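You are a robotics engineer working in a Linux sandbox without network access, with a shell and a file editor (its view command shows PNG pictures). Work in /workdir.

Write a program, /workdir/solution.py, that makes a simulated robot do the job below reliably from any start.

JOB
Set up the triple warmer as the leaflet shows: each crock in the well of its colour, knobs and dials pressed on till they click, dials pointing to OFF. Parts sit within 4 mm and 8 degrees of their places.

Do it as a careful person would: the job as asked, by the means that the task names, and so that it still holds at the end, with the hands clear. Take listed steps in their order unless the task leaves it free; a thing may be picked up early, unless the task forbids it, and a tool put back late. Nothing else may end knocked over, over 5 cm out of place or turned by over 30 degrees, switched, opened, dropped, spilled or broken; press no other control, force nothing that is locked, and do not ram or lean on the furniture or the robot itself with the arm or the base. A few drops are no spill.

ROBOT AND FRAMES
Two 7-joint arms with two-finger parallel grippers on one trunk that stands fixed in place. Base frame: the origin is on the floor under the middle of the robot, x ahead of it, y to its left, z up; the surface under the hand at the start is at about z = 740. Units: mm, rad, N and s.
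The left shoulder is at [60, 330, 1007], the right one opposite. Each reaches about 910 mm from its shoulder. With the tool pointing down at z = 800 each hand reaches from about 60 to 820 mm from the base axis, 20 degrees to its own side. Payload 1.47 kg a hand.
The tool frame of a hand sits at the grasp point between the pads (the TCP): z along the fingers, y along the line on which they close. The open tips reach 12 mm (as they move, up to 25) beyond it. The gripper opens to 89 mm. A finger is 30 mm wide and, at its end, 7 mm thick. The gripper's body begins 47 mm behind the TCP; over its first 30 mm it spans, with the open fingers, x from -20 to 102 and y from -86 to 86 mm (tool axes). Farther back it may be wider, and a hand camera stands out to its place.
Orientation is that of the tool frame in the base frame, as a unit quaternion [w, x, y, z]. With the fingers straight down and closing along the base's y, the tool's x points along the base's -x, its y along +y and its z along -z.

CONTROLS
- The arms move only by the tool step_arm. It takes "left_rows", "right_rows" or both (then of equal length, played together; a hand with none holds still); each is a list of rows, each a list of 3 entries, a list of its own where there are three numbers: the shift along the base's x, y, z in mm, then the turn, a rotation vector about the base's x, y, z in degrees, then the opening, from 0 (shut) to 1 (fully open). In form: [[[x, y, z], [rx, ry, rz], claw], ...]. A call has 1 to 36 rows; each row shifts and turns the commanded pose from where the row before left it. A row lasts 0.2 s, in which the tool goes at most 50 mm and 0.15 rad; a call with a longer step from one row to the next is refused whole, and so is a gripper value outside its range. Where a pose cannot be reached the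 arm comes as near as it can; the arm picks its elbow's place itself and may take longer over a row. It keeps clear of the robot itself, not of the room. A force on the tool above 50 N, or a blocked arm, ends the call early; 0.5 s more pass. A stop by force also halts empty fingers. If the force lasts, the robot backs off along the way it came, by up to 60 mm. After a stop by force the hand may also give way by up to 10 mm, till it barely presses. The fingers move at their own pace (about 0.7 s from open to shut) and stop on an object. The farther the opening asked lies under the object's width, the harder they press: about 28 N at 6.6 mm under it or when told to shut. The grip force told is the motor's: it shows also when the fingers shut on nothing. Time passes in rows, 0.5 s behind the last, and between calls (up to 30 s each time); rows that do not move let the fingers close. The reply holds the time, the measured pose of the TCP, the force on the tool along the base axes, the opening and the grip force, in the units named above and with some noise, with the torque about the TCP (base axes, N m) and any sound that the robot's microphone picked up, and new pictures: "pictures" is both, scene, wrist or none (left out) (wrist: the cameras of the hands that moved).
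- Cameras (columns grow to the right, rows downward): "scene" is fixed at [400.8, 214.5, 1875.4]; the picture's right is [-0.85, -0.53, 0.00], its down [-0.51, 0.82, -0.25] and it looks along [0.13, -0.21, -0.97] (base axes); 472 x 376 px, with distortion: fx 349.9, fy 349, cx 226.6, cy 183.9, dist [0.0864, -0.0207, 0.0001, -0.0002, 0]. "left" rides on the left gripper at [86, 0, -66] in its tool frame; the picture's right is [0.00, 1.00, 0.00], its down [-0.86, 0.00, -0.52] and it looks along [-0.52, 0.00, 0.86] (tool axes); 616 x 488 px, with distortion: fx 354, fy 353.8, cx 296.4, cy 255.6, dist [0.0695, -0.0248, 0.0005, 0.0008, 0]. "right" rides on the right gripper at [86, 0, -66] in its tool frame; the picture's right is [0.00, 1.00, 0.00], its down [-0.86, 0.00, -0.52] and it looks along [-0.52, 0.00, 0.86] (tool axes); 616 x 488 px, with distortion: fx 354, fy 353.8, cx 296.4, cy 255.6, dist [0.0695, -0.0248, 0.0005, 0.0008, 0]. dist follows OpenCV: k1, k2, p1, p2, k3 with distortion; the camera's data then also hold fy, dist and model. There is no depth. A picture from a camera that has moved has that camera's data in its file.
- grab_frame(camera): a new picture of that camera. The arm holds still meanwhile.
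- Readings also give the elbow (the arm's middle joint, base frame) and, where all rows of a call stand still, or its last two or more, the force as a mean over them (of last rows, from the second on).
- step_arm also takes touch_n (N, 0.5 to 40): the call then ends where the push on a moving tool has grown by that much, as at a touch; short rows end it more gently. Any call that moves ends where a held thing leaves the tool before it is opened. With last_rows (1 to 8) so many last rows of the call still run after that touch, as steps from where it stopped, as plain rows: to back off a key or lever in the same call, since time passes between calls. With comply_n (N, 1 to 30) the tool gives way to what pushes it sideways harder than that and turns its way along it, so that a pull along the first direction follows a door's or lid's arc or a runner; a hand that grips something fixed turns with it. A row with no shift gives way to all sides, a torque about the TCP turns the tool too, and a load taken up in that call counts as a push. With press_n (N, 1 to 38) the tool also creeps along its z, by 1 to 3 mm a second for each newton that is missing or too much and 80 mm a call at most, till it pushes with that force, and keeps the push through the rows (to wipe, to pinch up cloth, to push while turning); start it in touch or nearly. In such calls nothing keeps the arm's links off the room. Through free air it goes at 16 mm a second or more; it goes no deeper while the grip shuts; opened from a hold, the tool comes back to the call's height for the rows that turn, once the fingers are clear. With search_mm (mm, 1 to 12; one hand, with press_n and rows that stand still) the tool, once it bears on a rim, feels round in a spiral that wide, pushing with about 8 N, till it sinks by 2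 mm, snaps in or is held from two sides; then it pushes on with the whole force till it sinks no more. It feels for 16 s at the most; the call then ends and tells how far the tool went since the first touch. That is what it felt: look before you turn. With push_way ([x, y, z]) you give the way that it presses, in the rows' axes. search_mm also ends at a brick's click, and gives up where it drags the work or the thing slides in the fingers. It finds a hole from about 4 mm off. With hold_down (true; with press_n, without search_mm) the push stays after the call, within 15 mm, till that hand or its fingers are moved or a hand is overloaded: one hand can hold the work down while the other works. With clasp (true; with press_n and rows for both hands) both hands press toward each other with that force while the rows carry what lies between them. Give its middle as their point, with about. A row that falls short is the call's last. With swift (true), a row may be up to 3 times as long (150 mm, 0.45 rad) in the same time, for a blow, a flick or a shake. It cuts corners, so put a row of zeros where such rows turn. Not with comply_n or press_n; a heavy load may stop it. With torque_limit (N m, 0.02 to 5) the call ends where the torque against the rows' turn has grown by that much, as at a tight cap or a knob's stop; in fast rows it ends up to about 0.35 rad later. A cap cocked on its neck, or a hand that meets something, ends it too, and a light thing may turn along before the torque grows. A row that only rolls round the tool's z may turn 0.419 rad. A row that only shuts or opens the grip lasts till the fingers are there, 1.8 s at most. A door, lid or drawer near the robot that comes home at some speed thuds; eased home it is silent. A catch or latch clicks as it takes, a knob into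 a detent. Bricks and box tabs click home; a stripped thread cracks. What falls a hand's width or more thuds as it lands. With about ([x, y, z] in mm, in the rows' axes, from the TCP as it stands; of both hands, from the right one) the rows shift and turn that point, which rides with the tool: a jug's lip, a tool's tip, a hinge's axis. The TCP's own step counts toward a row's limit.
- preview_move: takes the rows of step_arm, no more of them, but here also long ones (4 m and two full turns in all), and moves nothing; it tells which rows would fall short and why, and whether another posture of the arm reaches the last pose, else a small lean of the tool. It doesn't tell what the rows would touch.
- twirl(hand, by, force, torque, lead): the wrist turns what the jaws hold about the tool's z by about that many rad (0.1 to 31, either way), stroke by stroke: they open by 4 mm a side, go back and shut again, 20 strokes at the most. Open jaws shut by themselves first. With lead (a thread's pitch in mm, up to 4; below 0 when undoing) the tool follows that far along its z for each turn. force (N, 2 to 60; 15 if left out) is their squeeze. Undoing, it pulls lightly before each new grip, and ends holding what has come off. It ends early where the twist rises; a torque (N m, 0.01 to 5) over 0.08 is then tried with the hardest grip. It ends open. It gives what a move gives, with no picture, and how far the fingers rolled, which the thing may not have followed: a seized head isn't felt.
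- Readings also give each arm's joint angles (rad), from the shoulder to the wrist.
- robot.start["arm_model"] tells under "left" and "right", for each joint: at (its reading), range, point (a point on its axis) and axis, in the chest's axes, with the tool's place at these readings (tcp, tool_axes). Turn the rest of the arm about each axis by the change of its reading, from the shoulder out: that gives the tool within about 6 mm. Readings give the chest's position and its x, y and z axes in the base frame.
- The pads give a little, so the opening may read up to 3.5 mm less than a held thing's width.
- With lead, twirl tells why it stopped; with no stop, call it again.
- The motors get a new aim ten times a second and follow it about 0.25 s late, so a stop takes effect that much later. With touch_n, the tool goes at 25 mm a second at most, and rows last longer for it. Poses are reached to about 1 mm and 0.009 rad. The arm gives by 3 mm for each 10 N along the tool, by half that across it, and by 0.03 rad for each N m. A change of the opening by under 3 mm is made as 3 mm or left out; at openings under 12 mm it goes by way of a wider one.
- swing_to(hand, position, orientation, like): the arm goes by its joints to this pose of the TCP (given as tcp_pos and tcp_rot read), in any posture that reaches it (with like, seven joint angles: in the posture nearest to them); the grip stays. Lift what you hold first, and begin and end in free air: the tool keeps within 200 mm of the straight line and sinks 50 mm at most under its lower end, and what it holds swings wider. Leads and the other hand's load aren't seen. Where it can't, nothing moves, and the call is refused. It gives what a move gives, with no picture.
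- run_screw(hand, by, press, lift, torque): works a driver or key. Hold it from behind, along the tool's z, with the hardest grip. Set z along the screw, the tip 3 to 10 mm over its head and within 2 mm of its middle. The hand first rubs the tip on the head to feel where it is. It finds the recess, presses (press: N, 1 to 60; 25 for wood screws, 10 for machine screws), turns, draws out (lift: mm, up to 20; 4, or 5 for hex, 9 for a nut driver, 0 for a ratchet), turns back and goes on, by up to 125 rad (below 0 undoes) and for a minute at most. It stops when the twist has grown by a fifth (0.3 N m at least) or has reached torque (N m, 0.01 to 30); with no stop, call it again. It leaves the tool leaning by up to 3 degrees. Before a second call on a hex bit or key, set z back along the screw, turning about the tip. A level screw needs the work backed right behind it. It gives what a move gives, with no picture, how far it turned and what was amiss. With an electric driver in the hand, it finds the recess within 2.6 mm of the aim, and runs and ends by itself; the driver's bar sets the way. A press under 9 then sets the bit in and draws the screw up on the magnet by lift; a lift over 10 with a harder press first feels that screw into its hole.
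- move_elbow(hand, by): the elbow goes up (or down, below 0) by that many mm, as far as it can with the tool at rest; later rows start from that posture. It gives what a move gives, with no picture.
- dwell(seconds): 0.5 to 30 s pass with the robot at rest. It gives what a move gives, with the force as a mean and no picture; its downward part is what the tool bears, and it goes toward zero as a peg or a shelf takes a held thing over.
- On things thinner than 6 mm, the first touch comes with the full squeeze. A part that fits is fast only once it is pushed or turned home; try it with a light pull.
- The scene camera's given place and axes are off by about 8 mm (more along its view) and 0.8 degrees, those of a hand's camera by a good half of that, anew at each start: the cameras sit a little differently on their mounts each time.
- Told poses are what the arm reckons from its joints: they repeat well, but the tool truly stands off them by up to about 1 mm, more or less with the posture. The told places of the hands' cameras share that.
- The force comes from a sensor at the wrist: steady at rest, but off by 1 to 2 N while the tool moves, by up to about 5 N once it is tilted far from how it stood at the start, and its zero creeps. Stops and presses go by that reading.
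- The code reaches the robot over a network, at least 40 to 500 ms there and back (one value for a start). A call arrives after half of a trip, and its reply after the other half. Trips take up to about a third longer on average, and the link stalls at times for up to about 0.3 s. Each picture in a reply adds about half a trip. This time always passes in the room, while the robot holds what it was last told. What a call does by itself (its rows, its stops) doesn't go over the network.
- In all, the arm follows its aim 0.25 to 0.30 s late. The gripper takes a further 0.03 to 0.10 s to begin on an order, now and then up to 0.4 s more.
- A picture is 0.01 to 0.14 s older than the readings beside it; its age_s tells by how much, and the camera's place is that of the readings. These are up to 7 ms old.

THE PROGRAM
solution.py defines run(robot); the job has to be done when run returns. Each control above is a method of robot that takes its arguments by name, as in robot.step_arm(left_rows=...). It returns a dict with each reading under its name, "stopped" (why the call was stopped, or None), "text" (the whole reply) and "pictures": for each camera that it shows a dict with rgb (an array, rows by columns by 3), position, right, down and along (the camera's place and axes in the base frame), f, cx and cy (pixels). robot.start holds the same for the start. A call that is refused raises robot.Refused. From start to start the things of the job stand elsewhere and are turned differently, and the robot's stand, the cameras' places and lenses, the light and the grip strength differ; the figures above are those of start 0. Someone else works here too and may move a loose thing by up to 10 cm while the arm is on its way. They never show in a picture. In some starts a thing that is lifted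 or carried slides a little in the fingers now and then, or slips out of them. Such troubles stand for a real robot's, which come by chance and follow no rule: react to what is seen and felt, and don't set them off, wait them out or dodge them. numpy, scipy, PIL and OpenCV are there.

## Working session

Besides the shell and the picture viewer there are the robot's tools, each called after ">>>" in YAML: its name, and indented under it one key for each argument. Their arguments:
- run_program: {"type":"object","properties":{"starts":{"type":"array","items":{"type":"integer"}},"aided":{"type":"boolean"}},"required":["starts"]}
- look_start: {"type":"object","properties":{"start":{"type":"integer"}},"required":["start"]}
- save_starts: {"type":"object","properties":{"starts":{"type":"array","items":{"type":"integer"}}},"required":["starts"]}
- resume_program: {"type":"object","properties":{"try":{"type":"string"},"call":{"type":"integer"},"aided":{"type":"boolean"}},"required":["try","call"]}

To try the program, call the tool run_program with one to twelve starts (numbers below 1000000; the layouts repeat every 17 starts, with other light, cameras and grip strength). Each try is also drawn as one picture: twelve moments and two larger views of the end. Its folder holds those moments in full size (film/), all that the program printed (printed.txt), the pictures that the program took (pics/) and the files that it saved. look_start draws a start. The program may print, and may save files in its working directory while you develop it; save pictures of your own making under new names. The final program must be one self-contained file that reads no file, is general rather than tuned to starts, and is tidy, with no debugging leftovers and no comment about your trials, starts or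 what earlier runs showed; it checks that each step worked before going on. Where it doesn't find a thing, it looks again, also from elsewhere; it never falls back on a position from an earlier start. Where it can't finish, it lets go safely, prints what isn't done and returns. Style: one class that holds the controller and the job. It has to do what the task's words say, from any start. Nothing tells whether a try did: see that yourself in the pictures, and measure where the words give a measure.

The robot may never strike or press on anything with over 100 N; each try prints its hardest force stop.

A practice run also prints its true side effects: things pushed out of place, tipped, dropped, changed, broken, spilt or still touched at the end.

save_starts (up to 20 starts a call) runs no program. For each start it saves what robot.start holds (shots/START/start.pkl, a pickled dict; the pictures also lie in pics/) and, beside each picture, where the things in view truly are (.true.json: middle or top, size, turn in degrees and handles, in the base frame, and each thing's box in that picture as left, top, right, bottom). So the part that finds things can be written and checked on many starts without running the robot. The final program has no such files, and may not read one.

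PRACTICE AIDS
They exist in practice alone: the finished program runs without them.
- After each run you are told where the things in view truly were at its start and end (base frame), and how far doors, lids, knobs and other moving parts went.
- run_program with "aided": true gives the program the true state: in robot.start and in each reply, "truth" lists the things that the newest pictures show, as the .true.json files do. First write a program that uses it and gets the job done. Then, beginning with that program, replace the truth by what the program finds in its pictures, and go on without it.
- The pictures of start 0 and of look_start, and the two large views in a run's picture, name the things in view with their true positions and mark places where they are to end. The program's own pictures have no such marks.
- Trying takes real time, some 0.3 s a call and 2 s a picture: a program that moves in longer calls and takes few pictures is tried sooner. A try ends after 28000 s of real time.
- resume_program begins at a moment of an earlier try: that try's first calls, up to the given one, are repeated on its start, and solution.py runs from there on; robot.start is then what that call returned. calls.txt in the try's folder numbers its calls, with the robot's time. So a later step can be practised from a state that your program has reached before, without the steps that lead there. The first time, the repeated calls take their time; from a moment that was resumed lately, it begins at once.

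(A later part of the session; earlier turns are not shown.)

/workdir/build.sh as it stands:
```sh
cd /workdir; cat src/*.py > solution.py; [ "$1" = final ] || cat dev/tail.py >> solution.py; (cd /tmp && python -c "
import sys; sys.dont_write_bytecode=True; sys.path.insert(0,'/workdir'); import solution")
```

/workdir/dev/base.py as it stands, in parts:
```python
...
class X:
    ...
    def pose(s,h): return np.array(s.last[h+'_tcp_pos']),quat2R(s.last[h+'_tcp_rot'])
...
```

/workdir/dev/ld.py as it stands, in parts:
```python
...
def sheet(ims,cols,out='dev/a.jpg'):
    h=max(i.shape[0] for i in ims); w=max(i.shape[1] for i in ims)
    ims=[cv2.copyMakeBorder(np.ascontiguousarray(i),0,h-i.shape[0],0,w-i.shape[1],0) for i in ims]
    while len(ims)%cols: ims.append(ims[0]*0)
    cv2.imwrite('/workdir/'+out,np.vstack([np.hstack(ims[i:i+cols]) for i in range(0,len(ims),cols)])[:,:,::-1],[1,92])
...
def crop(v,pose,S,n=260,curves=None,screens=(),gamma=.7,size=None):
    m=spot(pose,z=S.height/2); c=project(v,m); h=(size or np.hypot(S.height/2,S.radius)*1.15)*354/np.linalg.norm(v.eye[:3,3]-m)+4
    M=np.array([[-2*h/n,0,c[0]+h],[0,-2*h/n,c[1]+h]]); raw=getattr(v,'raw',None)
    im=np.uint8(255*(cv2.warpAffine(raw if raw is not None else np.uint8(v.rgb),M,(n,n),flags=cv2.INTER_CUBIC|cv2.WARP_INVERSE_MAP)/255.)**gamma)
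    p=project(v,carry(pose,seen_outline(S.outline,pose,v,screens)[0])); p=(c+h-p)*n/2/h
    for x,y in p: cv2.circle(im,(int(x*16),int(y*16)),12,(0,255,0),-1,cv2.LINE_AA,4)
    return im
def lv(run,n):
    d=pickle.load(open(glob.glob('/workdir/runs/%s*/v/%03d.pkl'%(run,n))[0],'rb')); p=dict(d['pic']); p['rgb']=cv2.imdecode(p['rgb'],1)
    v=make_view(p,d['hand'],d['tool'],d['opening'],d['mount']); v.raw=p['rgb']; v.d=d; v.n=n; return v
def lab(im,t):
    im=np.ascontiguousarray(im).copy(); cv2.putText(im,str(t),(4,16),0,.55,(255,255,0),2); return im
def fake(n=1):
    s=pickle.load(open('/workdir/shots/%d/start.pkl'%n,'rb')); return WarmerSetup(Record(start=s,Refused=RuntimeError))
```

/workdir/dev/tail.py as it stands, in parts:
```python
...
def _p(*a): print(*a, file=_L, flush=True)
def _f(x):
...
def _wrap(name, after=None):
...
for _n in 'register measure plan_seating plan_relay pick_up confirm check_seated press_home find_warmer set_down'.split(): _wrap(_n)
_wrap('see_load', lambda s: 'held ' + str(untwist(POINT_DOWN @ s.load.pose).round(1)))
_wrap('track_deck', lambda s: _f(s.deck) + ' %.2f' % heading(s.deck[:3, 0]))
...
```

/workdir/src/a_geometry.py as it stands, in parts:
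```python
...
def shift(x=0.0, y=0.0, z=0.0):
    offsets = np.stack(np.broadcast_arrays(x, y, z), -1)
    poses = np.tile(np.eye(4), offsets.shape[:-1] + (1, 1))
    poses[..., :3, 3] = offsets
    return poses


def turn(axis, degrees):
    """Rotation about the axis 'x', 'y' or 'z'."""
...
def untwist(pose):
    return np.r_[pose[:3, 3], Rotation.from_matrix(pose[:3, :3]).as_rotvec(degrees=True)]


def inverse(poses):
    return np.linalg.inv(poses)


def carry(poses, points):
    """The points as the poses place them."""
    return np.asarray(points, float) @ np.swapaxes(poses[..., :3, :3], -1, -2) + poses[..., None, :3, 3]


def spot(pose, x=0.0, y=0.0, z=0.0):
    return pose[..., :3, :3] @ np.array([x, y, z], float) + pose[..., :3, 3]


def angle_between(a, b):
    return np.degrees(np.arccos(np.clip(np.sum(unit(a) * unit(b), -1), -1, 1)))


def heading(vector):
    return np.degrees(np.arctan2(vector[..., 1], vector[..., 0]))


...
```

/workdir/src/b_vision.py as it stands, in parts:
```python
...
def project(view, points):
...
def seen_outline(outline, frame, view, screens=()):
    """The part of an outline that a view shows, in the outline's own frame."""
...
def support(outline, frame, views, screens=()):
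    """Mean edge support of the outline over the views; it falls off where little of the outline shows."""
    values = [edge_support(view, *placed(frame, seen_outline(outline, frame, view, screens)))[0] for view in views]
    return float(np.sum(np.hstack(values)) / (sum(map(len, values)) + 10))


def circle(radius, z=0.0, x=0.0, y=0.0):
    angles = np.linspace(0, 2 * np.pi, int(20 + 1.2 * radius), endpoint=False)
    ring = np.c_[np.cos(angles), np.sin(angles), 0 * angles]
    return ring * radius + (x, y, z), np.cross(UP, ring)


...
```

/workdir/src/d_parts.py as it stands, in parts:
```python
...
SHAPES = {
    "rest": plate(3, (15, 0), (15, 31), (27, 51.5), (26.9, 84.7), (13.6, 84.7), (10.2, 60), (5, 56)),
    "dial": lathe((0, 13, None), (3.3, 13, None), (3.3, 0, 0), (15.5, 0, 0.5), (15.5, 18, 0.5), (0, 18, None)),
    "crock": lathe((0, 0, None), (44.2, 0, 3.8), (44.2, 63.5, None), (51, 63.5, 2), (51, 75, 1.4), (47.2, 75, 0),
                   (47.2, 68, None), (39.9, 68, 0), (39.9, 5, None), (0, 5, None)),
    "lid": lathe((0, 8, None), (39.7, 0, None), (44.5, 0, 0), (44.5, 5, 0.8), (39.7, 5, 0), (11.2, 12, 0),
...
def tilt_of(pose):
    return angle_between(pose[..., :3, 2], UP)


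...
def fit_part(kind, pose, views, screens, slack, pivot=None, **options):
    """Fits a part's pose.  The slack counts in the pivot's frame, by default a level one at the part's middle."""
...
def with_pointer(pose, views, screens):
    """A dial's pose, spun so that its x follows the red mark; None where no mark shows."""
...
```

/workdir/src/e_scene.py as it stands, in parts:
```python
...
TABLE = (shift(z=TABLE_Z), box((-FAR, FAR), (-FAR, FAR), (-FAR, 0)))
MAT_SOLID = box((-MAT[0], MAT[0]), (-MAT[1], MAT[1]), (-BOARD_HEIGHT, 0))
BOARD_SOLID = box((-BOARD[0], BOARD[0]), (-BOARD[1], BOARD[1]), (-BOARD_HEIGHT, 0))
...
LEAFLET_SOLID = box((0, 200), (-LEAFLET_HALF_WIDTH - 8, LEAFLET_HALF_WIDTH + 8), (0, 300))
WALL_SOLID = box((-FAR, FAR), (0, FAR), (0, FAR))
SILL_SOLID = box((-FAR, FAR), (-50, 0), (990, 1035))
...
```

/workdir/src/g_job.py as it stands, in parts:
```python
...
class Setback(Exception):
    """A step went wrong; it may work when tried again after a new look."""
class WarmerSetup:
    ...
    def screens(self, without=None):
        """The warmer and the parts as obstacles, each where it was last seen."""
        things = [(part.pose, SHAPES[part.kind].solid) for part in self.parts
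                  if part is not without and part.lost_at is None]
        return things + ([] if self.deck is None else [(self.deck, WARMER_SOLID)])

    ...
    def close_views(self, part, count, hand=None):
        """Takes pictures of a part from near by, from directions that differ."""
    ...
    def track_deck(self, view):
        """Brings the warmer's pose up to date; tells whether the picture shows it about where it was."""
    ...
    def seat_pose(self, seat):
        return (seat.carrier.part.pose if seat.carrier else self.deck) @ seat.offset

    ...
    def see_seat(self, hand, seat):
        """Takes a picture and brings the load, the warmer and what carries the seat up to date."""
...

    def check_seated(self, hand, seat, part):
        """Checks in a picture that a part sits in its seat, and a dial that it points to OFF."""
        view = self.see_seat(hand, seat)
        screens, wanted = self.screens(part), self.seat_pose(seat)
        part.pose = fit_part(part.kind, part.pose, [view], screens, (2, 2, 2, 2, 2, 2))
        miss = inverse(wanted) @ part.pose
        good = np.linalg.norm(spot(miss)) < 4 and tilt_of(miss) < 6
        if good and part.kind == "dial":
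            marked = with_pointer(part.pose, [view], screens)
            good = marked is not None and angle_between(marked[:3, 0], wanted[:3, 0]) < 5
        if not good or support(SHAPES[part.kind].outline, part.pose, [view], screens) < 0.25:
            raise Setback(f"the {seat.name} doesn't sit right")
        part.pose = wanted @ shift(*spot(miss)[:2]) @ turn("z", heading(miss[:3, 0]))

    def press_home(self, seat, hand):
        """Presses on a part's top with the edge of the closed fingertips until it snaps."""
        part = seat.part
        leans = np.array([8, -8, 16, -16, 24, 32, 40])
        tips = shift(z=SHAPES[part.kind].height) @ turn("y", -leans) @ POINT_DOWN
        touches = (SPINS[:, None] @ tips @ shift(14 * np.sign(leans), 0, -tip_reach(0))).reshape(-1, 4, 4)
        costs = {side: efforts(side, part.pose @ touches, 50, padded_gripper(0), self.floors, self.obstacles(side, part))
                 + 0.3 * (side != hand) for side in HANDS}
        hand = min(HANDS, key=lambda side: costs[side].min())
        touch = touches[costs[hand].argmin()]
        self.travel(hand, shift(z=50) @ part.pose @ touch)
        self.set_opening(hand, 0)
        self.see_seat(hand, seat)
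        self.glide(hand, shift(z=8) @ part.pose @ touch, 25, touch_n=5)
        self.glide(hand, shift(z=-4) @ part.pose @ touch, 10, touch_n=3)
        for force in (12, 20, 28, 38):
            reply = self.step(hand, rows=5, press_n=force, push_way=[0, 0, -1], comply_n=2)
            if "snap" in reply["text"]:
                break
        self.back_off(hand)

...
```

```bash
cd /workdir && sed -n 18,50p runs/012_start1/log.txt
```

```text
90 #67 register knob<378.4 -298.1 748.4 t0.7 h-0> s0.68 ->   cpu0.0
90 #67 register knob<379.7 -245.4 748.6 t1.3 h-0> s0.77 ->   cpu0.0
114 #72 measure rest<334.8 -51.2 749.7 t1.6 h-180> ->   cpu0.4
114 #72 plan_seating rest<334.8 -51.2 749.7 t1.6 h-180> green rest -> move(right c0.1 lean0 w54 sp14 pick<336.2 -53.0 830.5 t178.4 h0> put<586.2 -127.3 869.2 t180.0 h-0>)  cpu0.2
118 #75 confirm rest<335.1 -51.9 749.7 t1.5 h180> view29 ->   cpu0.0
   #77 step_arm {'touch_n': 5} <336.6 -52.2 831.0 t178.5 h-0> F [-0.2 -0.3  0.6] op 68.0  
125 #79 pick_up rest<335.1 -51.9 749.7 t1.5 h180> move(right c0.1 lean0 w54 sp14 pick<336.2 -53.0 830.5 t178.4 h0> put<586.2 -127.3 869.2 t180.0 h-0>) ->   cpu0.1
128 #81 see_load view30 ->  held [ -0.   -0.3 -81.2   0.4   0.7 179.9] cpu0.1
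128 #81 track_deck view30 -> True <505.3 -7.8 807.5 t0.0 h0> 0.15 cpu0.0
   #82 step_arm {'touch_n': 5} <586.7 -128.3 899.6 t179.5 h1> F [-0.1 -0.2  0. ] op 54.1  
131 #83 see_load view31 ->  held [ -0.2  -0.7 -81.7   0.1   1.1 179.9] cpu0.1
131 #83 track_deck view31 -> True <505.1 -7.9 807.5 t0.0 h0> 0.19 cpu0.0
   #84 step_arm {'touch_n': 5} <587.1 -128.1 895.2 t179.3 h0> F [0.  0.1 0. ] op 54.1  
   #85 step_arm {'touch_n': 5} <586.6 -127.7 869.2 t179.3 h0> F [-0.3 -0.2  0.5] op 54.1 stopped in row 13 (right hand): the force on the tool change 
138 #88 track_deck view32 -> True <504.9 -8.0 807.4 t0.0 h0> 0.19 cpu0.0
!! check_seated the green rest doesn't sit right
!! measure the rest isn't where it was
!! measure the rest wasn't found again
!! measure the rest wasn't found again
359 #217 register rest<592.3 -232.6 735.8 t8.3 h-94> s0.51 ->   cpu0.0
!! measure the rest isn't where it was
!! measure the rest wasn't found again
!! measure the rest wasn't found again
!! measure the rest wasn't found again
cpu 163.418052916
```

```bash
cd /workdir && cat > /tmp/t.py <<'E'
exec(open('dev/ld.py').read())
vs=[lv('012',i) for i in range(27,36)]
ims=[]
for v in vs:
    im=v.raw.copy()
    for k,p,l in v.d['parts']:
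        if l is None:
            for x,y in project(v,carry(p,seen_outline(SHAPES[k].outline,p,v)[0])): cv2.circle(im,(int(x*16),int(y*16)),10,(0,255,0),-1,cv2.LINE_AA,4)
    ims.append(lab(im,v.n))
sheet(ims,3)
E
python /tmp/t.py
```

```text
(no output)
```

View /workdir/dev/a.jpg

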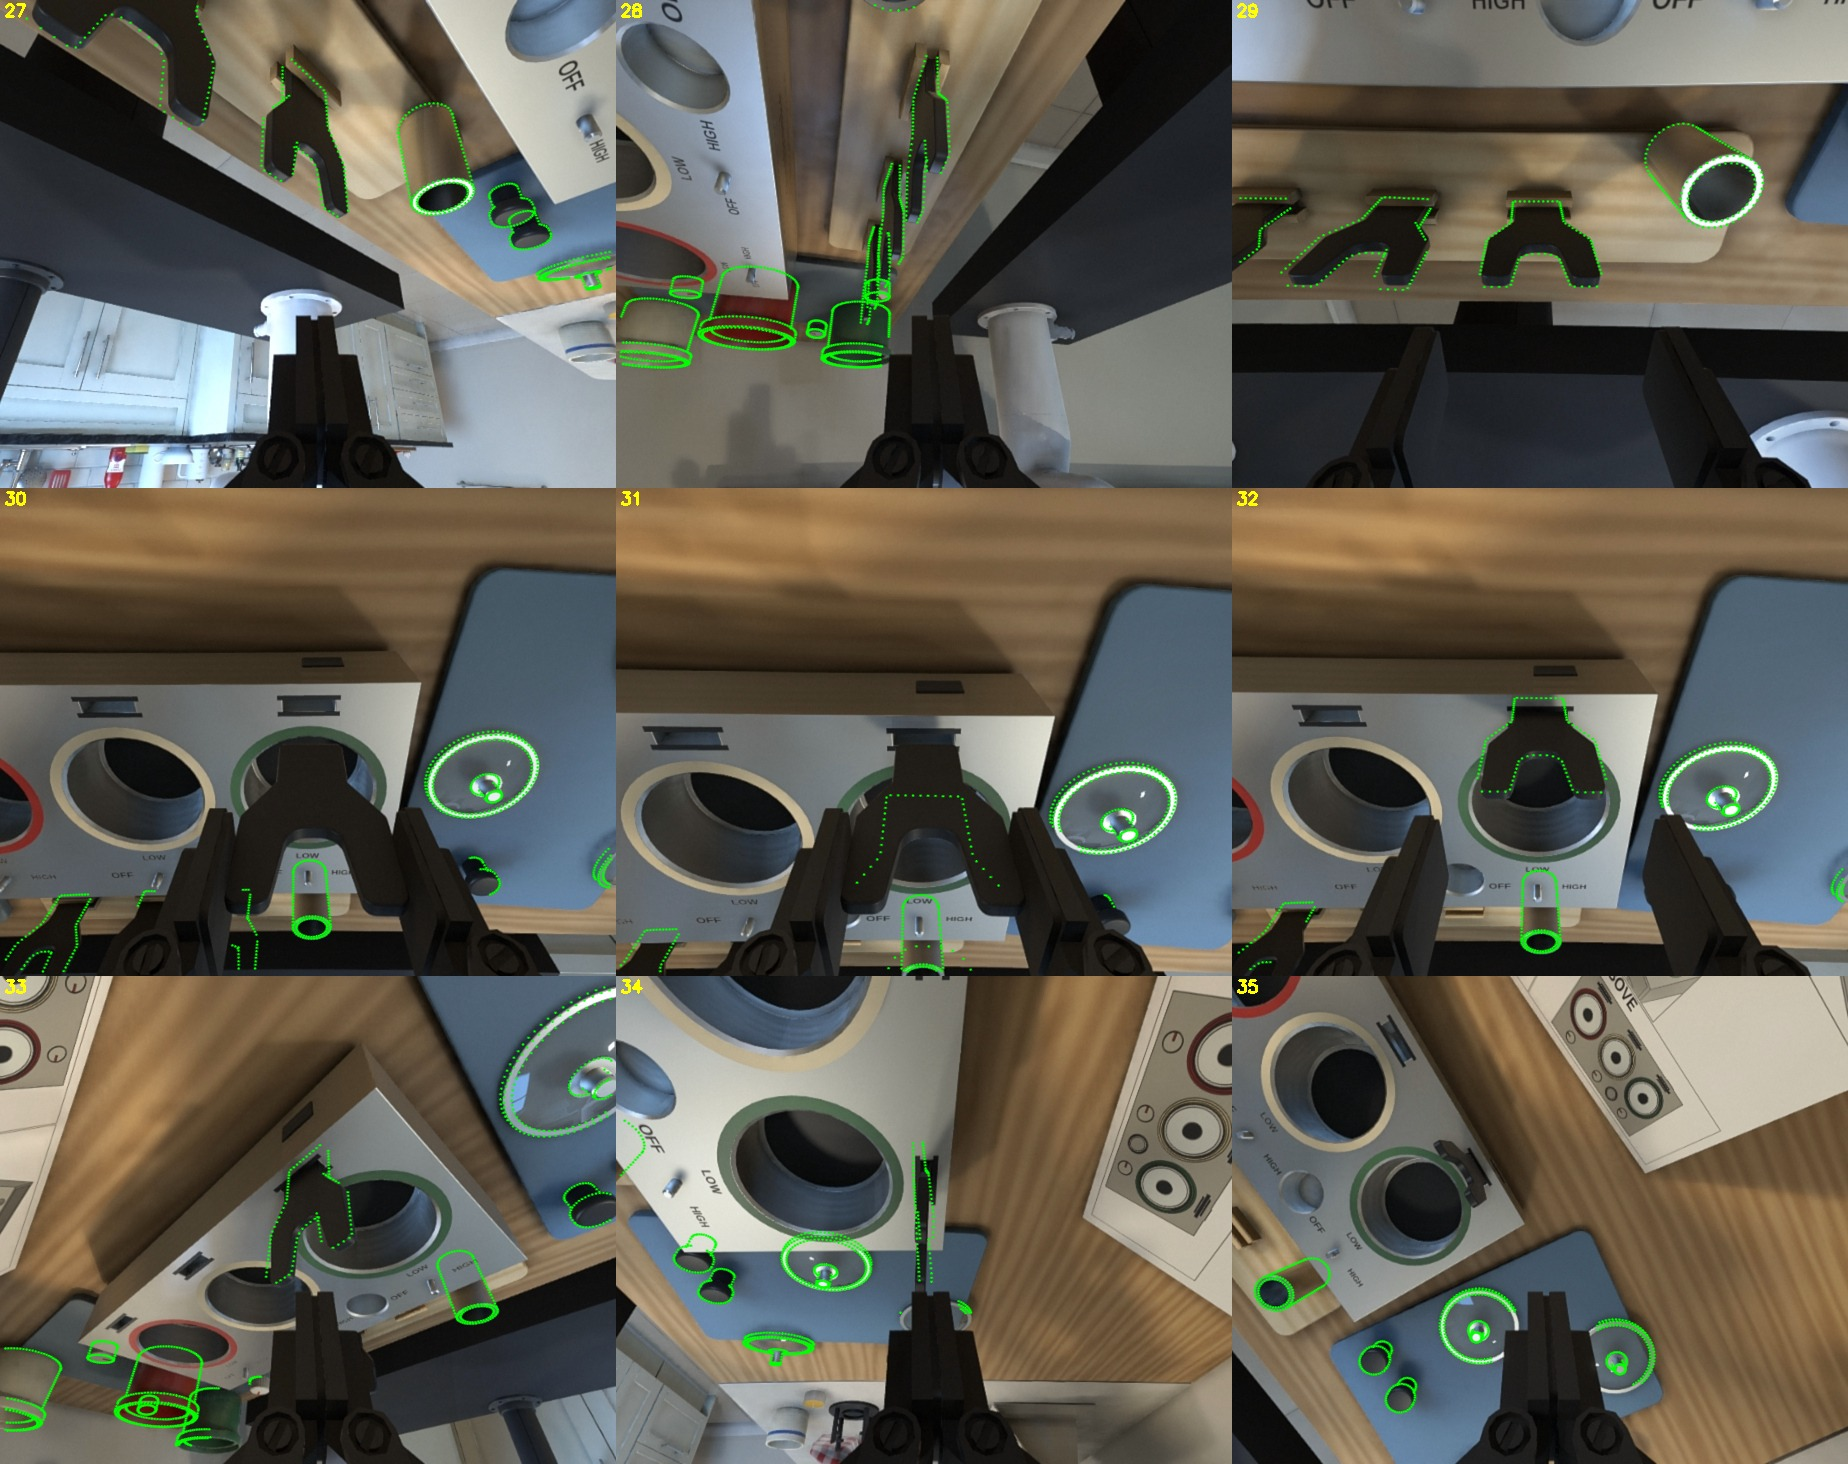

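```bash
cd /workdir && cat >> dev/ld.py <<'E'
def state(v):
    w=fake(); d=v.d; w.deck=d['deck']; w.parts=[Record(kind=k,pose=p,lost_at=l,colour=None,places=[]) for k,p,l in d['parts']]
    fl=d['floors']; w.floors=[TABLE]+[(p,BOARD_SOLID if abs(spot(inverse(w.deck)@p)[1])<150 else MAT_SOLID) for p in fl[1:]]
    if len(d['fixtures'])==3: w.fixtures=list(zip(d['fixtures'],(WALL_SOLID,SILL_SOLID,LEAFLET_SOLID)))
    w.lens[v.hand]=v; w.mount[v.hand]=d['mount']
    return w
def over(v,w=None):
    im=v.raw.copy(); w=w or state(v)
    for q in w.parts:
        if q.lost_at is None:
            for x,y in project(v,carry(q.pose,seen_outline(SHAPES[q.kind].outline,q.pose,v,w.screens(q))[0])): cv2.circle(im,(int(x*16),int(y*16)),10,(0,255,0),-1,cv2.LINE_AA,4)
    return lab(im,v.n)
E
cat > /tmp/t.py <<'E'
exec(open('dev/ld.py').read())
v=lv('012',32); w=state(v); w.track_deck(v)
part=min([p for p in w.parts if p.kind=='rest'],key=lambda p:-p.pose[0,3]); seat=w.seats[0]
sc=w.screens(part); wanted=w.seat_pose(seat); print(untwist(inverse(wanted)@part.pose))
p=fit_part('rest',part.pose,[v],sc,(2,2,2,2,2,2)); print(untwist(inverse(wanted)@p), support(SHAPES['rest'].outline,p,[v],sc))
sheet([crop(v,part.pose,SHAPES['rest'],500,screens=sc),crop(v,p,SHAPES['rest'],500,screens=sc)],2)
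E
python /tmp/t.py
```

```text
[  0.05   0.32   0.16   0.13   0.05 179.84]
[  -4.55   -0.87   -2.8    -3.02   -1.65 -179.48] 0.5858425425769177
```

View /workdir/dev/a.jpg

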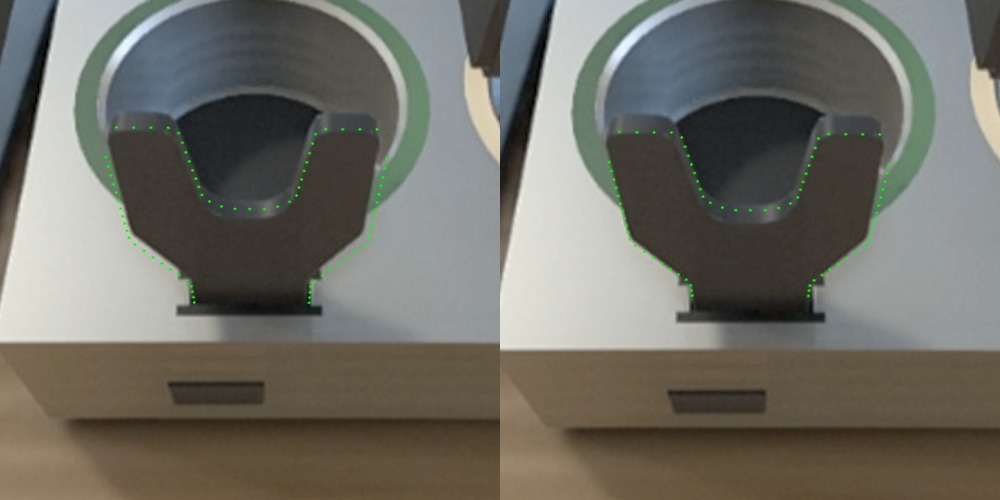

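```bash
cd /workdir && python - <<'E'
p='src/g_job.py'; s=open(p).read()
a=s.index('    def check_seated'); b=s.index('    def press_home')
s=s[:a]+'''    def sits_in(self, seat, part, views):
        """Fits a part's pose near its seat; tells whether it sits there, and a dial whether it points to OFF."""
        screens, wanted = self.screens(part), self.seat_pose(seat)
        outline = SHAPES[part.kind].outline
        start = wanted @ turn("z", heading((inverse(wanted) @ part.pose)[:3, 0]))
        poses = [fit_part(part.kind, start @ turn("y", lean), views, screens, (0.7, 0.7, 0.5, 0.7, 0.7, 0.5), wanted,
                          rounds=((4, 3), (2, 2))) for lean in ((0, 3, -3) if part.kind == "rest" else (0,))]
        pose = max(poses, key=lambda pose: support(outline, pose, views, screens))
        miss = inverse(wanted) @ pose
        if support(outline, pose, views, screens) < 0.35 or np.linalg.norm(spot(miss)) > 3.5 or tilt_of(miss) > 6:
            return False
        if part.kind == "dial":
            pose = with_pointer(pose, views, screens)
            if pose is None or angle_between(pose[:3, 0], wanted[:3, 0]) > 5:
                return False
        part.pose = pose if part.kind == "rest" else wanted @ shift(*spot(miss)[:2]) @ turn("z", heading(miss[:3, 0]))
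        return True

    def check_seated(self, hand, seat, part):
        view = self.see_seat(hand, seat)
        if not self.sits_in(seat, part, [view]) and not self.sits_in(seat, part, self.close_views(part, 3, hand)):
            raise Setback(f"the {seat.name} doesn't sit right")

'''+s[b:]
open(p,'w').write(s)
p='dev/tail.py'; s=open(p).read()
s=s.replace("_wrap('see_load'","""_sits = WarmerSetup.sits_in
def _si(self, seat, part, views):
    r = _sits(self, seat, part, views)
    _p('   sits_in', _f(views), r, untwist(inverse(self.seat_pose(seat)) @ part.pose), '%.2f' % support(SHAPES[part.kind].outline, part.pose, views, self.screens(part)))
    return r
WarmerSetup.sits_in = _si
_wrap('see_load'""",1)
open(p,'w').write(s)
E
sh build.sh
```

```text
(no output)
```

>>> run_program:
  starts: [1]

```text
start 1: the program ran to its end; ended at 782 s after 540 calls; force stops 0; side effects: none; picture: runs/013_start1/film.png
truly, at the start (base frame, mm): triple warmer middle [505.0, -8.0, 780.0], turned -90.0 degrees; small red crock middle [454.0, 270.0, 787.0], turned -91.0 degrees; small lid middle [395.0, -455.0, 763.0], turned -44.0 degrees; lid rest middle [335.0, 117.0, 792.0], turned -90.0 degrees; small cream crock middle [601.0, 409.0, 787.0], turned -170.0 degrees; small lid middle [491.0, -277.0, 764.0], turned -85.0 degrees; lid rest middle [335.0, 32.0, 792.0], turned -90.0 degrees; small green crock middle [317.0, 351.0, 787.0], turned 26.0 degrees; small lid middle [606.0, -387.0, 764.0], turned -113.0 degrees; lid rest middle [335.0, -53.0, 792.0], turned -90.0 degrees; spoon cup middle [368.0, -132.0, 781.0], turned 38.0 degrees; lid knob middle [378.0, -298.0, 763.0], turned 71.0 degrees; grey dial middle [310.0, 240.0,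 759.0], turned -62.0 degrees; lid knob middle [555.0, -482.0, 753.0], turned 146.0 degrees; grey dial middle [381.0, 472.0, 749.0], turned 144.0 degrees; lid knob middle [380.0, -246.0, 763.0], turned -40.0 degrees
truly, at the end (base frame, mm): triple warmer middle [505.0, -8.0, 780.0], turned -90.0 degrees; small red crock middle [518.0, 111.0, 799.0], turned -137.0 degrees; small lid middle [516.0, -128.0, 844.0], turned -134.0 degrees; lid rest middle [586.0, 112.0, 830.0], turned -90.0 degrees; small cream crock middle [518.0, -9.0, 799.0], turned -169.0 degrees; small lid middle [518.0, 112.0, 844.0], turned -39.0 degrees; lid rest middle [588.0, -8.0, 831.0], turned -90.0 degrees; small green crock middle [518.0, -128.0, 799.0], turned -156.0 degrees; small lid middle [517.0, -10.0, 844.0], turned -23.0 degrees; lid rest middle [587.0, -128.0, 830.0], turned -90.0 degrees; spoon cup middle [443.0, -68.0, 814.0], turned 172.0 degrees; lid knob middle [517.0, -10.0, 858.0], turned -153.0 degrees; grey dial middle [436.0, -128.0, 817.0], turned -91.0 degrees; lid knob middle [516.0, -128.0, 858.0], turned 176.0 degrees; grey dial middle [436.0, 112.0, 817.0], turned -94.0 degrees; lid knob middle [518.0, 112.0, 858.0], turned -54.0 degrees
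green rest: the rest isn't where it was
green rest: the rest isn't where it was
green rest: the rest isn't where it was
green rest: the rest isn't where it was
green rest: the rest isn't where it was
green rest: the rest isn't where it was
The warmer is set up.
```

```bash
cd /workdir && sed -n '20,$p' runs/013_start1/log.txt | grep -v "track_deck" | cut -c1-210 | head -150
```

```text
!! measure the rest isn't where it was
118 #76 register rest<334.7 -52.6 748.6 t0.8 h0> s0.65 ->   cpu0.0
!! measure the rest isn't where it was
128 #84 register rest<334.9 -52.7 747.9 t0.4 h-179> s0.54 ->   cpu0.0
!! measure the rest isn't where it was
139 #92 register rest<334.9 -51.7 747.9 t1.0 h1> s0.54 ->   cpu0.0
!! measure the rest isn't where it was
151 #102 register rest<335.0 -54.2 747.7 t1.2 h-179> s0.64 ->   cpu0.0
!! measure the rest isn't where it was
163 #110 register rest<334.6 -52.9 749.3 t0.9 h-180> s0.62 ->   cpu0.0
!! measure the rest isn't where it was
175 #120 register rest<334.2 -52.7 748.6 t1.0 h-180> s0.52 ->   cpu0.0
181 #124 measure rest<335.5 -52.5 749.0 t0.0 h-180> ->   cpu0.6
181 #124 plan_seating rest<335.5 -52.5 749.0 t0.0 h-180> green rest -> move(right c0.1 lean0 w54 sp14 pick<335.5 -52.5 829.7 t180.0 h0> put<586.5 -127.1 869.2 t180.0 h-0>)  cpu0.1
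184 #127 confirm rest<335.3 -53.3 748.9 t0.1 h180> view55 ->   cpu0.0
   #129 step_arm {'touch_n': 5} <335.7 -53.2 830.0 t179.8 h-0> F [-0.1 -0.2 -0.2] op 68.0  
192 #131 pick_up rest<335.3 -53.3 748.9 t0.1 h180> move(right c0.1 lean0 w54 sp14 pick<335.5 -52.5 829.7 t180.0 h0> put<586.5 -127.1 869.2 t180.0 h-0>) ->   cpu0.1
194 #133 see_load view56 ->  held [ -1.9  -0.3 -81.4   1.8   0.5 179.7] cpu0.0
   #134 step_arm {'touch_n': 5} <586.4 -127.4 901.0 t179.1 h0> F [-0.3 -0.2  0.3] op 54.1  
196 #135 see_load view57 ->  held [  -2.1   -0.4  -82.    -1.4   -0.2 -180. ] cpu0.0
   #136 step_arm {'touch_n': 5} <587.0 -127.8 895.4 t178.7 h-0> F [-0.3 -0.1  0.1] op 54.1  
   #137 step_arm {'touch_n': 5} <586.8 -128.4 868.2 t179.1 h-0> F [-0.7 -0.1  0.4] op 54.1 stopped in row 13 (right hand): the force on the tool change 
   sits_in [view58] True [  0.   -0.2  -0.2   0.7  -0.5 179.8] 0.69
203 #140 check_seated right green rest rest<586.8 -127.8 787.6 t0.6 h180> ->   cpu0.1
210 #145 measure rest<335.5 32.6 750.3 t0.0 h179> ->   cpu0.3
210 #145 plan_seating rest<335.5 32.6 750.3 t0.0 h179> cream rest -> move(right c0.0 lean0 w54 sp14 pick<335.5 32.6 831.0 t180.0 h-1> put<586.6 -7.7 868.6 t180.0 h0>)  cpu0.1
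216 #149 confirm rest<335.4 31.5 750.2 t0.1 h179> view61 ->   cpu0.0
   #151 step_arm {'touch_n': 5} <335.9 31.4 829.7 t179.6 h-1> F [0.3 0.3 0.1] op 68.0  
223 #153 pick_up rest<335.4 31.5 750.2 t0.1 h179> move(right c0.0 lean0 w54 sp14 pick<335.5 32.6 831.0 t180.0 h-1> put<586.6 -7.7 868.6 t180.0 h0>) ->   cpu0.1
225 #155 see_load view62 ->  held [ -0.2   0.1 -80.7  -0.    0.  179.9] cpu0.0
   #156 step_arm {'touch_n': 5} <586.8 -7.4 900.0 t179.6 h0> F [ 0.2  0.  -0.2] op 54.1  
227 #157 see_load view63 ->  held [  -0.4    0.2  -80.9    0.6    0.2 -180. ] cpu0.0
   #158 step_arm {'touch_n': 5} <587.8 -8.2 894.9 t179.6 h-0> F [-0.1 -0.1  0. ] op 54.1  
   #159 step_arm {'touch_n': 5} <587.5 -8.0 868.2 t179.3 h-0> F [ 0.  -0.4  0.3] op 54.1 stopped in row 13 (right hand): the force on the tool change 
   sits_in [view64] True [ -0.5   0.1  -0.1   4.5   0.  179.8] 0.71
235 #162 check_seated right cream rest rest<586.0 -8.1 787.7 t2.9 h180> ->   cpu0.1
242 #167 measure rest<335.4 117.6 750.1 t0.0 h-1> ->   cpu0.3
242 #167 plan_seating rest<335.4 117.6 750.1 t0.0 h-1> red rest -> move(left c0.1 lean-10 w54 sp14 pick<337.0 117.5 830.7 t170.0 h-1> put<588.1 111.8 868.4 t170.0 h-0>)  cpu0.1
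245 #170 confirm rest<335.5 117.5 750.0 t0.0 h-1> view67 ->   cpu0.0
   #172 step_arm {'touch_n': 5} <336.7 118.1 830.4 t170.1 h-0> F [ 0.1 -0.2  0.3] op 68.0  
252 #174 pick_up rest<335.5 117.5 750.0 t0.0 h-1> move(left c0.1 lean-10 w54 sp14 pick<337.0 117.5 830.7 t170.0 h-1> put<588.1 111.8 868.4 t170.0 h-0>) ->   cpu0.1
254 #176 see_load view68 ->  held [ 11.8  -0.3 -79.7  -0.2  -9.7  -0.2] cpu0.0
   #177 step_arm {'touch_n': 5} <588.4 112.1 901.8 t170.2 h0> F [-0.1 -0.2  0.1] op 54.1  
257 #178 see_load view69 ->  held [ 11.8   0.4 -78.4   0.1  -9.2  -0.3] cpu0.0
   #179 step_arm {'touch_n': 5} <587.4 111.8 894.5 t170.6 h-0> F [-0.1 -0.2  0.2] op 54.1  
   #180 step_arm {'touch_n': 5} <587.8 112.3 868.6 t170.6 h0> F [-0.5  0.3  0.8] op 54.1 stopped in row 13 (left hand): the force on the tool changed 
   sits_in [view70] True [-0.2  0.1 -0.2  0.1  0.1  0.2] 0.67
264 #183 check_seated left red rest rest<586.8 112.7 789.1 t0.2 h0> ->   cpu0.1
270 #189 measure dial<310.8 240.2 749.7 t0.0 h118> ->   cpu0.4
270 #189 plan_seating dial<310.8 240.2 749.7 t0.0 h118> green dial -> move(right c1.7 lean10 w31 sp14 pick<309.0 243.5 780.0 t170.0 h118> put<436.8 -123.6 839.6 t170.0 h90>)  cpu0.5
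278 #193 confirm dial<310.0 239.9 749.6 t0.0 h118> view73 ->   cpu0.0
   #195 step_arm {'touch_n': 5} <307.3 243.4 779.7 t170.0 h118> F [-0.3  0.1  0.4] op 44.9  
285 #197 pick_up dial<310.0 239.9 749.6 t0.0 h118> move(right c1.7 lean10 w31 sp14 pick<309.0 243.5 780.0 t170.0 h118> put<436.8 -123.6 839.6 t170.0 h90>) ->   cpu0.1
286 #199 see_load view74 ->  held [ -9.7  -0.4 -29.9  -0.2   6.1  -1.4] cpu0.0
   #200 step_arm {'touch_n': 5} <435.6 -121.1 858.6 t173.8 h91> F [ 0.1 -0.3 -0.1] op 30.9  
289 #201 see_load view75 ->  held [-10.4  -0.4 -30.4  -0.2   6.1  -0.8] cpu0.0
   #202 step_arm {'touch_n': 5} <436.6 -120.3 855.2 t174.3 h91> F [0.1 0.  0. ] op 30.9  
   #203 step_arm {'touch_n': 5} <436.2 -121.7 839.5 t173.7 h91> F [-0.5 -0.4  1.4] op 30.9 stopped in row 9 (right hand): the force on the tool changed 
   sits_in [view76] True [ 0.1 -0.   0.  -0.  -0.  -0.1] 0.36
295 #206 check_seated right green dial dial<436.6 -127.9 807.4 t0.0 h90> ->   cpu0.1
   #210 step_arm {'touch_n': 5} <433.7 -137.6 858.3 t172.0 h75> F [0.  0.  0.1] op 0.0  
   #211 step_arm {'touch_n': 3} <434.3 -137.7 853.3 t172.0 h75> F [ 0.  -0.3  0.7] op 0.0 stopped in row 6 (right hand): the force on the tool changed 
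   #212 step_arm {'press_n': 12, 'comply_n': 2} <434.5 -137.7 852.8 t172.3 h75> F [-1.8 -1.4 11.4] op 0.0  
   #213 step_arm {'press_n': 20, 'comply_n': 2} <434.1 -137.9 851.6 t172.8 h75> F [-1.7 -1.2 17.9] op 0.0  ['heard: snap']
307 #214 press_home green dial right ->   cpu0.1
314 #219 measure dial<541.2 293.4 749.6 t0.0 h-172> ->   cpu0.3
314 #219 plan_seating dial<541.2 293.4 749.6 t0.0 h-172> cream dial -> move(left c1.0 lean0 w31 sp14 pick<541.2 293.4 779.0 t180.0 h23> put<437.4 -7.7 836.8 t180.0 h-75>)  cpu0.3
320 #223 confirm dial<541.5 293.2 749.7 t0.1 h-172> view80 ->   cpu0.0
   #225 step_arm {'touch_n': 5} <540.6 293.5 778.8 t179.9 h22> F [-0.2  0.   0.3] op 45.2  
326 #227 pick_up dial<541.5 293.2 749.7 t0.1 h-172> move(left c1.0 lean0 w31 sp14 pick<541.2 293.4 779.0 t180.0 h23> put<437.4 -7.7 836.8 t180.0 h-75>) ->   cpu0.1
329 #230 see_load view81 ->  held [ -2.    0.5 -29.6   2.3   0.2 168.1] cpu0.0
   #231 step_arm {'touch_n': 5} <436.5 -7.9 859.9 t178.6 h-78> F [-0.3 -0.2  0.2] op 30.3  
332 #232 see_load view82 ->  held [ -1.1   0.8 -29.2  -4.7  -0.7 167.9] cpu0.0
   #233 step_arm {'touch_n': 5} <437.6 -10.3 854.5 t176.8 h-78> F [-0.1  0.1 -0.2] op 30.3  
   #234 step_arm {'touch_n': 5} <436.4 -9.5 838.6 t176.8 h-78> F [-0.6  0.1  1. ] op 30.3 stopped in row 9 (left hand): the force on the tool changed  
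   sits_in [view83] True [-0.2 -0.1  0.  -0.   0.   0. ] 0.53
338 #237 check_seated left cream dial dial<437.0 -7.0 808.9 t0.0 h90> ->   cpu0.1
   #241 step_arm {'touch_n': 5} <428.9 -14.9 860.2 t171.8 h45> F [-0.4  0.   0.1] op 0.0  
   #242 step_arm {'touch_n': 3} <429.7 -15.4 853.6 t171.8 h45> F [-0.3 -0.3  0.5] op 0.0 stopped in row 6 (left hand): the force on the tool changed  
   #243 step_arm {'press_n': 12, 'comply_n': 2} <429.7 -15.6 853.2 t172.4 h45> F [-1.4  1.1 11.2] op 0.0  
   #244 step_arm {'press_n': 20, 'comply_n': 2} <429.5 -15.7 852.7 t173.2 h45> F [-1.6  1.1 18.5] op 0.0  
   #245 step_arm {'press_n': 28, 'comply_n': 2} <428.6 -15.6 851.5 t174.3 h45> F [-2.1  0.5 26.8] op 0.0  ['heard: snap']
354 #246 press_home cream dial left ->   cpu0.1
360 #251 measure dial<381.5 472.6 739.5 t0.0 h-35> ->   cpu0.3
360 #251 plan_seating dial<381.5 472.6 739.5 t0.0 h-35> red dial -> move(left c1.5 lean0 w31 sp14 pick<381.5 472.6 768.9 t180.0 h-65> put<436.8 112.2 837.8 t180.0 h60>)  cpu0.4
363 #254 confirm dial<381.4 472.4 739.5 t0.0 h-35> view87 ->   cpu0.0
   #256 step_arm {'touch_n': 5} <381.6 472.8 769.0 t179.6 h-65> F [-0.1  0.   0.5] op 44.9  
370 #258 pick_up dial<381.4 472.4 739.5 t0.0 h-35> move(left c1.5 lean0 w31 sp14 pick<381.5 472.6 768.9 t180.0 h-65> put<436.8 112.2 837.8 t180.0 h60>) ->   cpu0.1
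375 #261 see_load view88 ->  held [ -0.5   0.  -30.4   0.9   1.8  31.9] cpu0.0
   #262 step_arm {'touch_n': 5} <435.7 112.2 860.7 t178.0 h58> F [-0.1 -0.3  0.4] op 30.9  
378 #263 see_load view89 ->  held [ -0.9  -0.3 -30.8   1.    2.1  32.2] cpu0.0
   #264 step_arm {'touch_n': 5} <436.0 112.3 854.0 t178.1 h58> F [-0.2 -0.2  0.2] op 30.9  
   #265 step_arm {'touch_n': 5} <435.7 111.5 847.5 t177.7 h58> F [-1.1 -1.3  1. ] op 30.9 stopped in row 6 (left hand): the force on the tool changed  
382 #267 see_load view90 ->  held [ -0.7  -0.5 -30.6   0.9   2.1  32.7] cpu0.0
   #268 step_arm {'touch_n': 5} <435.5 111.4 859.6 t177.6 h58> F [ 0.  -0.4  0.1] op 30.9  
384 #269 see_load view91 ->  held [ -0.6  -0.3 -30.5   1.    2.2  32.9] cpu0.0
   #270 step_arm {'touch_n': 5} <435.8 112.8 853.6 t177.7 h57> F [-0.2 -0.3  0.1] op 30.9  
   #271 step_arm {'touch_n': 5} <435.0 111.6 838.4 t177.5 h57> F [-0.7 -0.6  0.8] op 30.9 stopped in row 9 (left hand): the force on the tool changed  
   sits_in [view92] True [ 0.1  0.  -0.  -0.  -0.   0.1] 0.53
390 #274 check_seated left red dial dial<436.8 112.6 808.9 t0.0 h90> ->   cpu0.1
   #278 step_arm {'touch_n': 5} <429.5 105.4 860.5 t172.0 h45> F [-0.4 -0.5  0.3] op 0.0  
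   #279 step_arm {'touch_n': 3} <429.9 105.3 853.6 t171.9 h45> F [-0.5 -0.3  0.4] op 0.0 stopped in row 6 (left hand): the force on the tool changed  
   #280 step_arm {'press_n': 12, 'comply_n': 2} <429.9 105.1 853.2 t172.2 h45> F [-0.4 -0.6 10.4] op 0.0  
   #281 step_arm {'press_n': 20, 'comply_n': 2} <429.3 104.8 851.7 t173.0 h45> F [-1.9 -0.1 17.5] op 0.0  ['heard: snap']
402 #282 press_home red dial left ->   cpu0.1
406 #286 measure crock<317.2 350.9 750.2 t0.0 h0> ->   cpu0.3
406 #286 plan_seating crock<317.2 350.9 750.2 t0.0 h0> green crock -> move(left c0.6 lean-10 w16 sp14 pick<350.2 322.3 830.3 t170.0 h45> put<486.1 -98.7 842.7 t170.0 h-135>)  cpu0.2
409 #289 confirm crock<316.9 351.0 750.3 t0.3 h0> view96 ->   cpu0.0
   #291 step_arm {'touch_n': 5} <351.2 322.3 829.3 t169.8 h45> F [-0.4 -0.4  0.1] op 29.9  
418 #293 pick_up crock<316.9 351.0 750.3 t0.3 h0> move(left c0.6 lean-10 w16 sp14 pick<350.2 322.3 830.3 t170.0 h45> put<486.1 -98.7 842.7 t170.0 h-135>) ->   cpu0.1
422 #296 see_load view97 ->  held [  9.1  42.7 -79.7   2.5  -9.2 -44.5] cpu0.1
   #297 step_arm {'touch_n': 5} <484.5 -98.7 895.5 t170.4 h-135> F [-0.4 -0.2 -2.6] op 13.9  
424 #298 see_load view98 ->  held [  9.1  42.9 -79.2   2.7  -9.5 -44.4] cpu0.1
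   #299 step_arm {'touch_n': 5} <484.6 -98.5 892.5 t170.4 h-135> F [ 0.  -0.3 -2.6] op 13.9  
   #300 step_arm {'touch_n': 5} <484.2 -98.8 841.3 t170.3 h-135> F [-0.2 -0.3 -1.7] op 13.9 stopped in row 24 (left hand): the force on the tool changed 
   sits_in [view99] True [  -0.3   -0.3    0.     0.     0.  -179.2] 0.66
434 #303 check_seated left green crock crock<518.3 -127.0 763.0 t0.0 h-179> ->   cpu0.1
443 #309 measure crock<600.9 409.5 750.6 t0.0 h-0> ->   cpu0.3
443 #309 plan_seating crock<600.9 409.5 750.6 t0.0 h-0> cream crock -> move(left c0.2 lean0 w16 sp14 pick<601.2 453.0 830.8 t180.0 h-0> put<519.0 36.7 843.4 t180.0 h-0>)  cpu0.2
451 #314 confirm crock<600.9 409.3 750.6 t0.1 h-0> view102 ->   cpu0.0
   #316 step_arm {'touch_n': 5} <600.7 452.1 830.5 t179.7 h-0> F [-0.5 -0.4  0.3] op 29.9  
460 #318 pick_up crock<600.9 409.3 750.6 t0.1 h-0> move(left c0.2 lean0 w16 sp14 pick<601.2 453.0 830.8 t180.0 h-0> put<519.0 36.7 843.4 t180.0 h-0>) ->   cpu0.1
466 #322 see_load view103 ->  held [  0.5 -41.4 -80.    1.    1.    0.7] cpu0.1
   #323 step_arm {'touch_n': 5} <516.8 35.1 896.3 t178.3 h-0> F [-0.2 -0.3 -2.7] op 13.6  
468 #324 see_load view104 ->  held [  0.3 -41.1 -80.7   1.3   0.8   0.4] cpu0.1
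   #325 step_arm {'touch_n': 5} <516.7 34.6 892.1 t178.7 h-0> F [-0.4 -0.3 -2.8] op 13.6  
   #326 step_arm {'touch_n': 5} <517.3 34.9 842.9 t178.4 h0> F [-0.5 -0.5 -1.5] op 13.6 stopped in row 23 (left hand): the force on the tool changed 
   sits_in [view105] True [ 0.3 -0.3  0.   0.  -0.   0.4] 0.74
478 #329 check_seated left cream crock crock<518.8 -7.6 763.0 t0.0 h0> ->   cpu0.1
485 #334 measure crock<455.3 270.9 750.6 t0.0 h0> ->   cpu0.2
485 #334 plan_seating crock<455.3 270.9 750.6 t0.0 h0> red crock -> move(left c0.2 lean0 w16 sp14 pick<497.4 259.8 830.9 t180.0 h75> put<540.2 75.0 843.3 t180.0 h30>)  cpu0.2
489 #337 confirm crock<455.0 270.6 750.7 t0.2 h0> view108 ->   cpu0.0
   #339 step_arm {'touch_n': 5} <497.2 259.6 831.3 t179.8 h75> F [-0.1 -0.4  0.3] op 29.9  
498 #341 pick_up crock<455.0 270.6 750.7 t0.2 h0> move(left c0.2 lean0 w16 sp14 pick<497.4 259.8 830.9 t180.0 h75> put<540.2 75.0 843.3 t180.0 h30>) ->   cpu0.1
499 #343 see_load view109 ->  held [  0.9  41.2 -81.6  -1.5  -0.3 -73.5] cpu0.1
   #344 step_arm {'touch_n': 5} <539.6 75.5 899.6 t178.5 h30> F [-0.2 -0.4 -2.6] op 13.6  
501 #345 see_load view110 ->  held [  0.9  41.9 -81.9  -1.5  -0.2 -73.5] cpu0.1
   #346 step_arm {'touch_n': 5} <538.2 73.8 894.4 t178.6 h30> F [-0.3 -0.3 -2.5] op 13.6  
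   #347 step_arm {'touch_n': 5} <539.0 73.0 843.5 t178.3 h30> F [-0.3 -0.8 -1.9] op 13.6 stopped in row 24 (left hand): the force on the tool changed 
   sits_in [view111] True [ -0.2  -0.4   0.    0.   -0.  -43.5] 0.82
511 #350 check_seated left red crock crock<518.4 112.0 762.8 t0.0 h-44> ->   cpu0.1
518 #355 measure lid<490.8 -277.0 749.4 t0.0 h0> ->   cpu0.3
518 #355 plan_seating lid<490.8 -277.0 749.4 t0.0 h0> red lid -> move(right c0.4 lean0 w13 sp14 pick<490.8 -277.0 787.7 t180.0 h-75> put<518.4 112.0 869.1 t180.0 h-29>)  cpu0.1
522 #358 confirm lid<491.1 -277.4 749.7 t0.3 h0> view114 ->   cpu0.0
   #360 step_arm {'touch_n': 5} <490.8 -277.6 787.1 t179.4 h-75> F [ 0.2 -0.5 -0.2] op 26.9  
528 #362 pick_up lid<491.1 -277.4 749.7 t0.3 h0> move(right c0.4 lean0 w13 sp14 pick<490.8 -277.0 787.7 t180.0 h-75> put<518.4 112.0 869.1 t180.0 h-29>) ->   cpu0.1
531 #365 see_load view115 ->  held [  0.   -0.1 -41.4  -0.8   0.1  75.5] cpu0.1
   #366 step_arm {'touch_n': 5} <518.9 109.5 886.7 t179.4 h-29> F [ 0.1 -0.3 -0.8] op 12.9  
534 #367 see_load view116 ->  held [  0.6   0.2 -40.9  -0.6   0.3  75.5] cpu0.1
   #368 step_arm {'touch_n': 5} <518.0 110.8 880.5 t179.4 h-29> F [-0.1 -0.3 -0.6] op 12.9  
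```

View /workdir/runs/013_start1/film.png

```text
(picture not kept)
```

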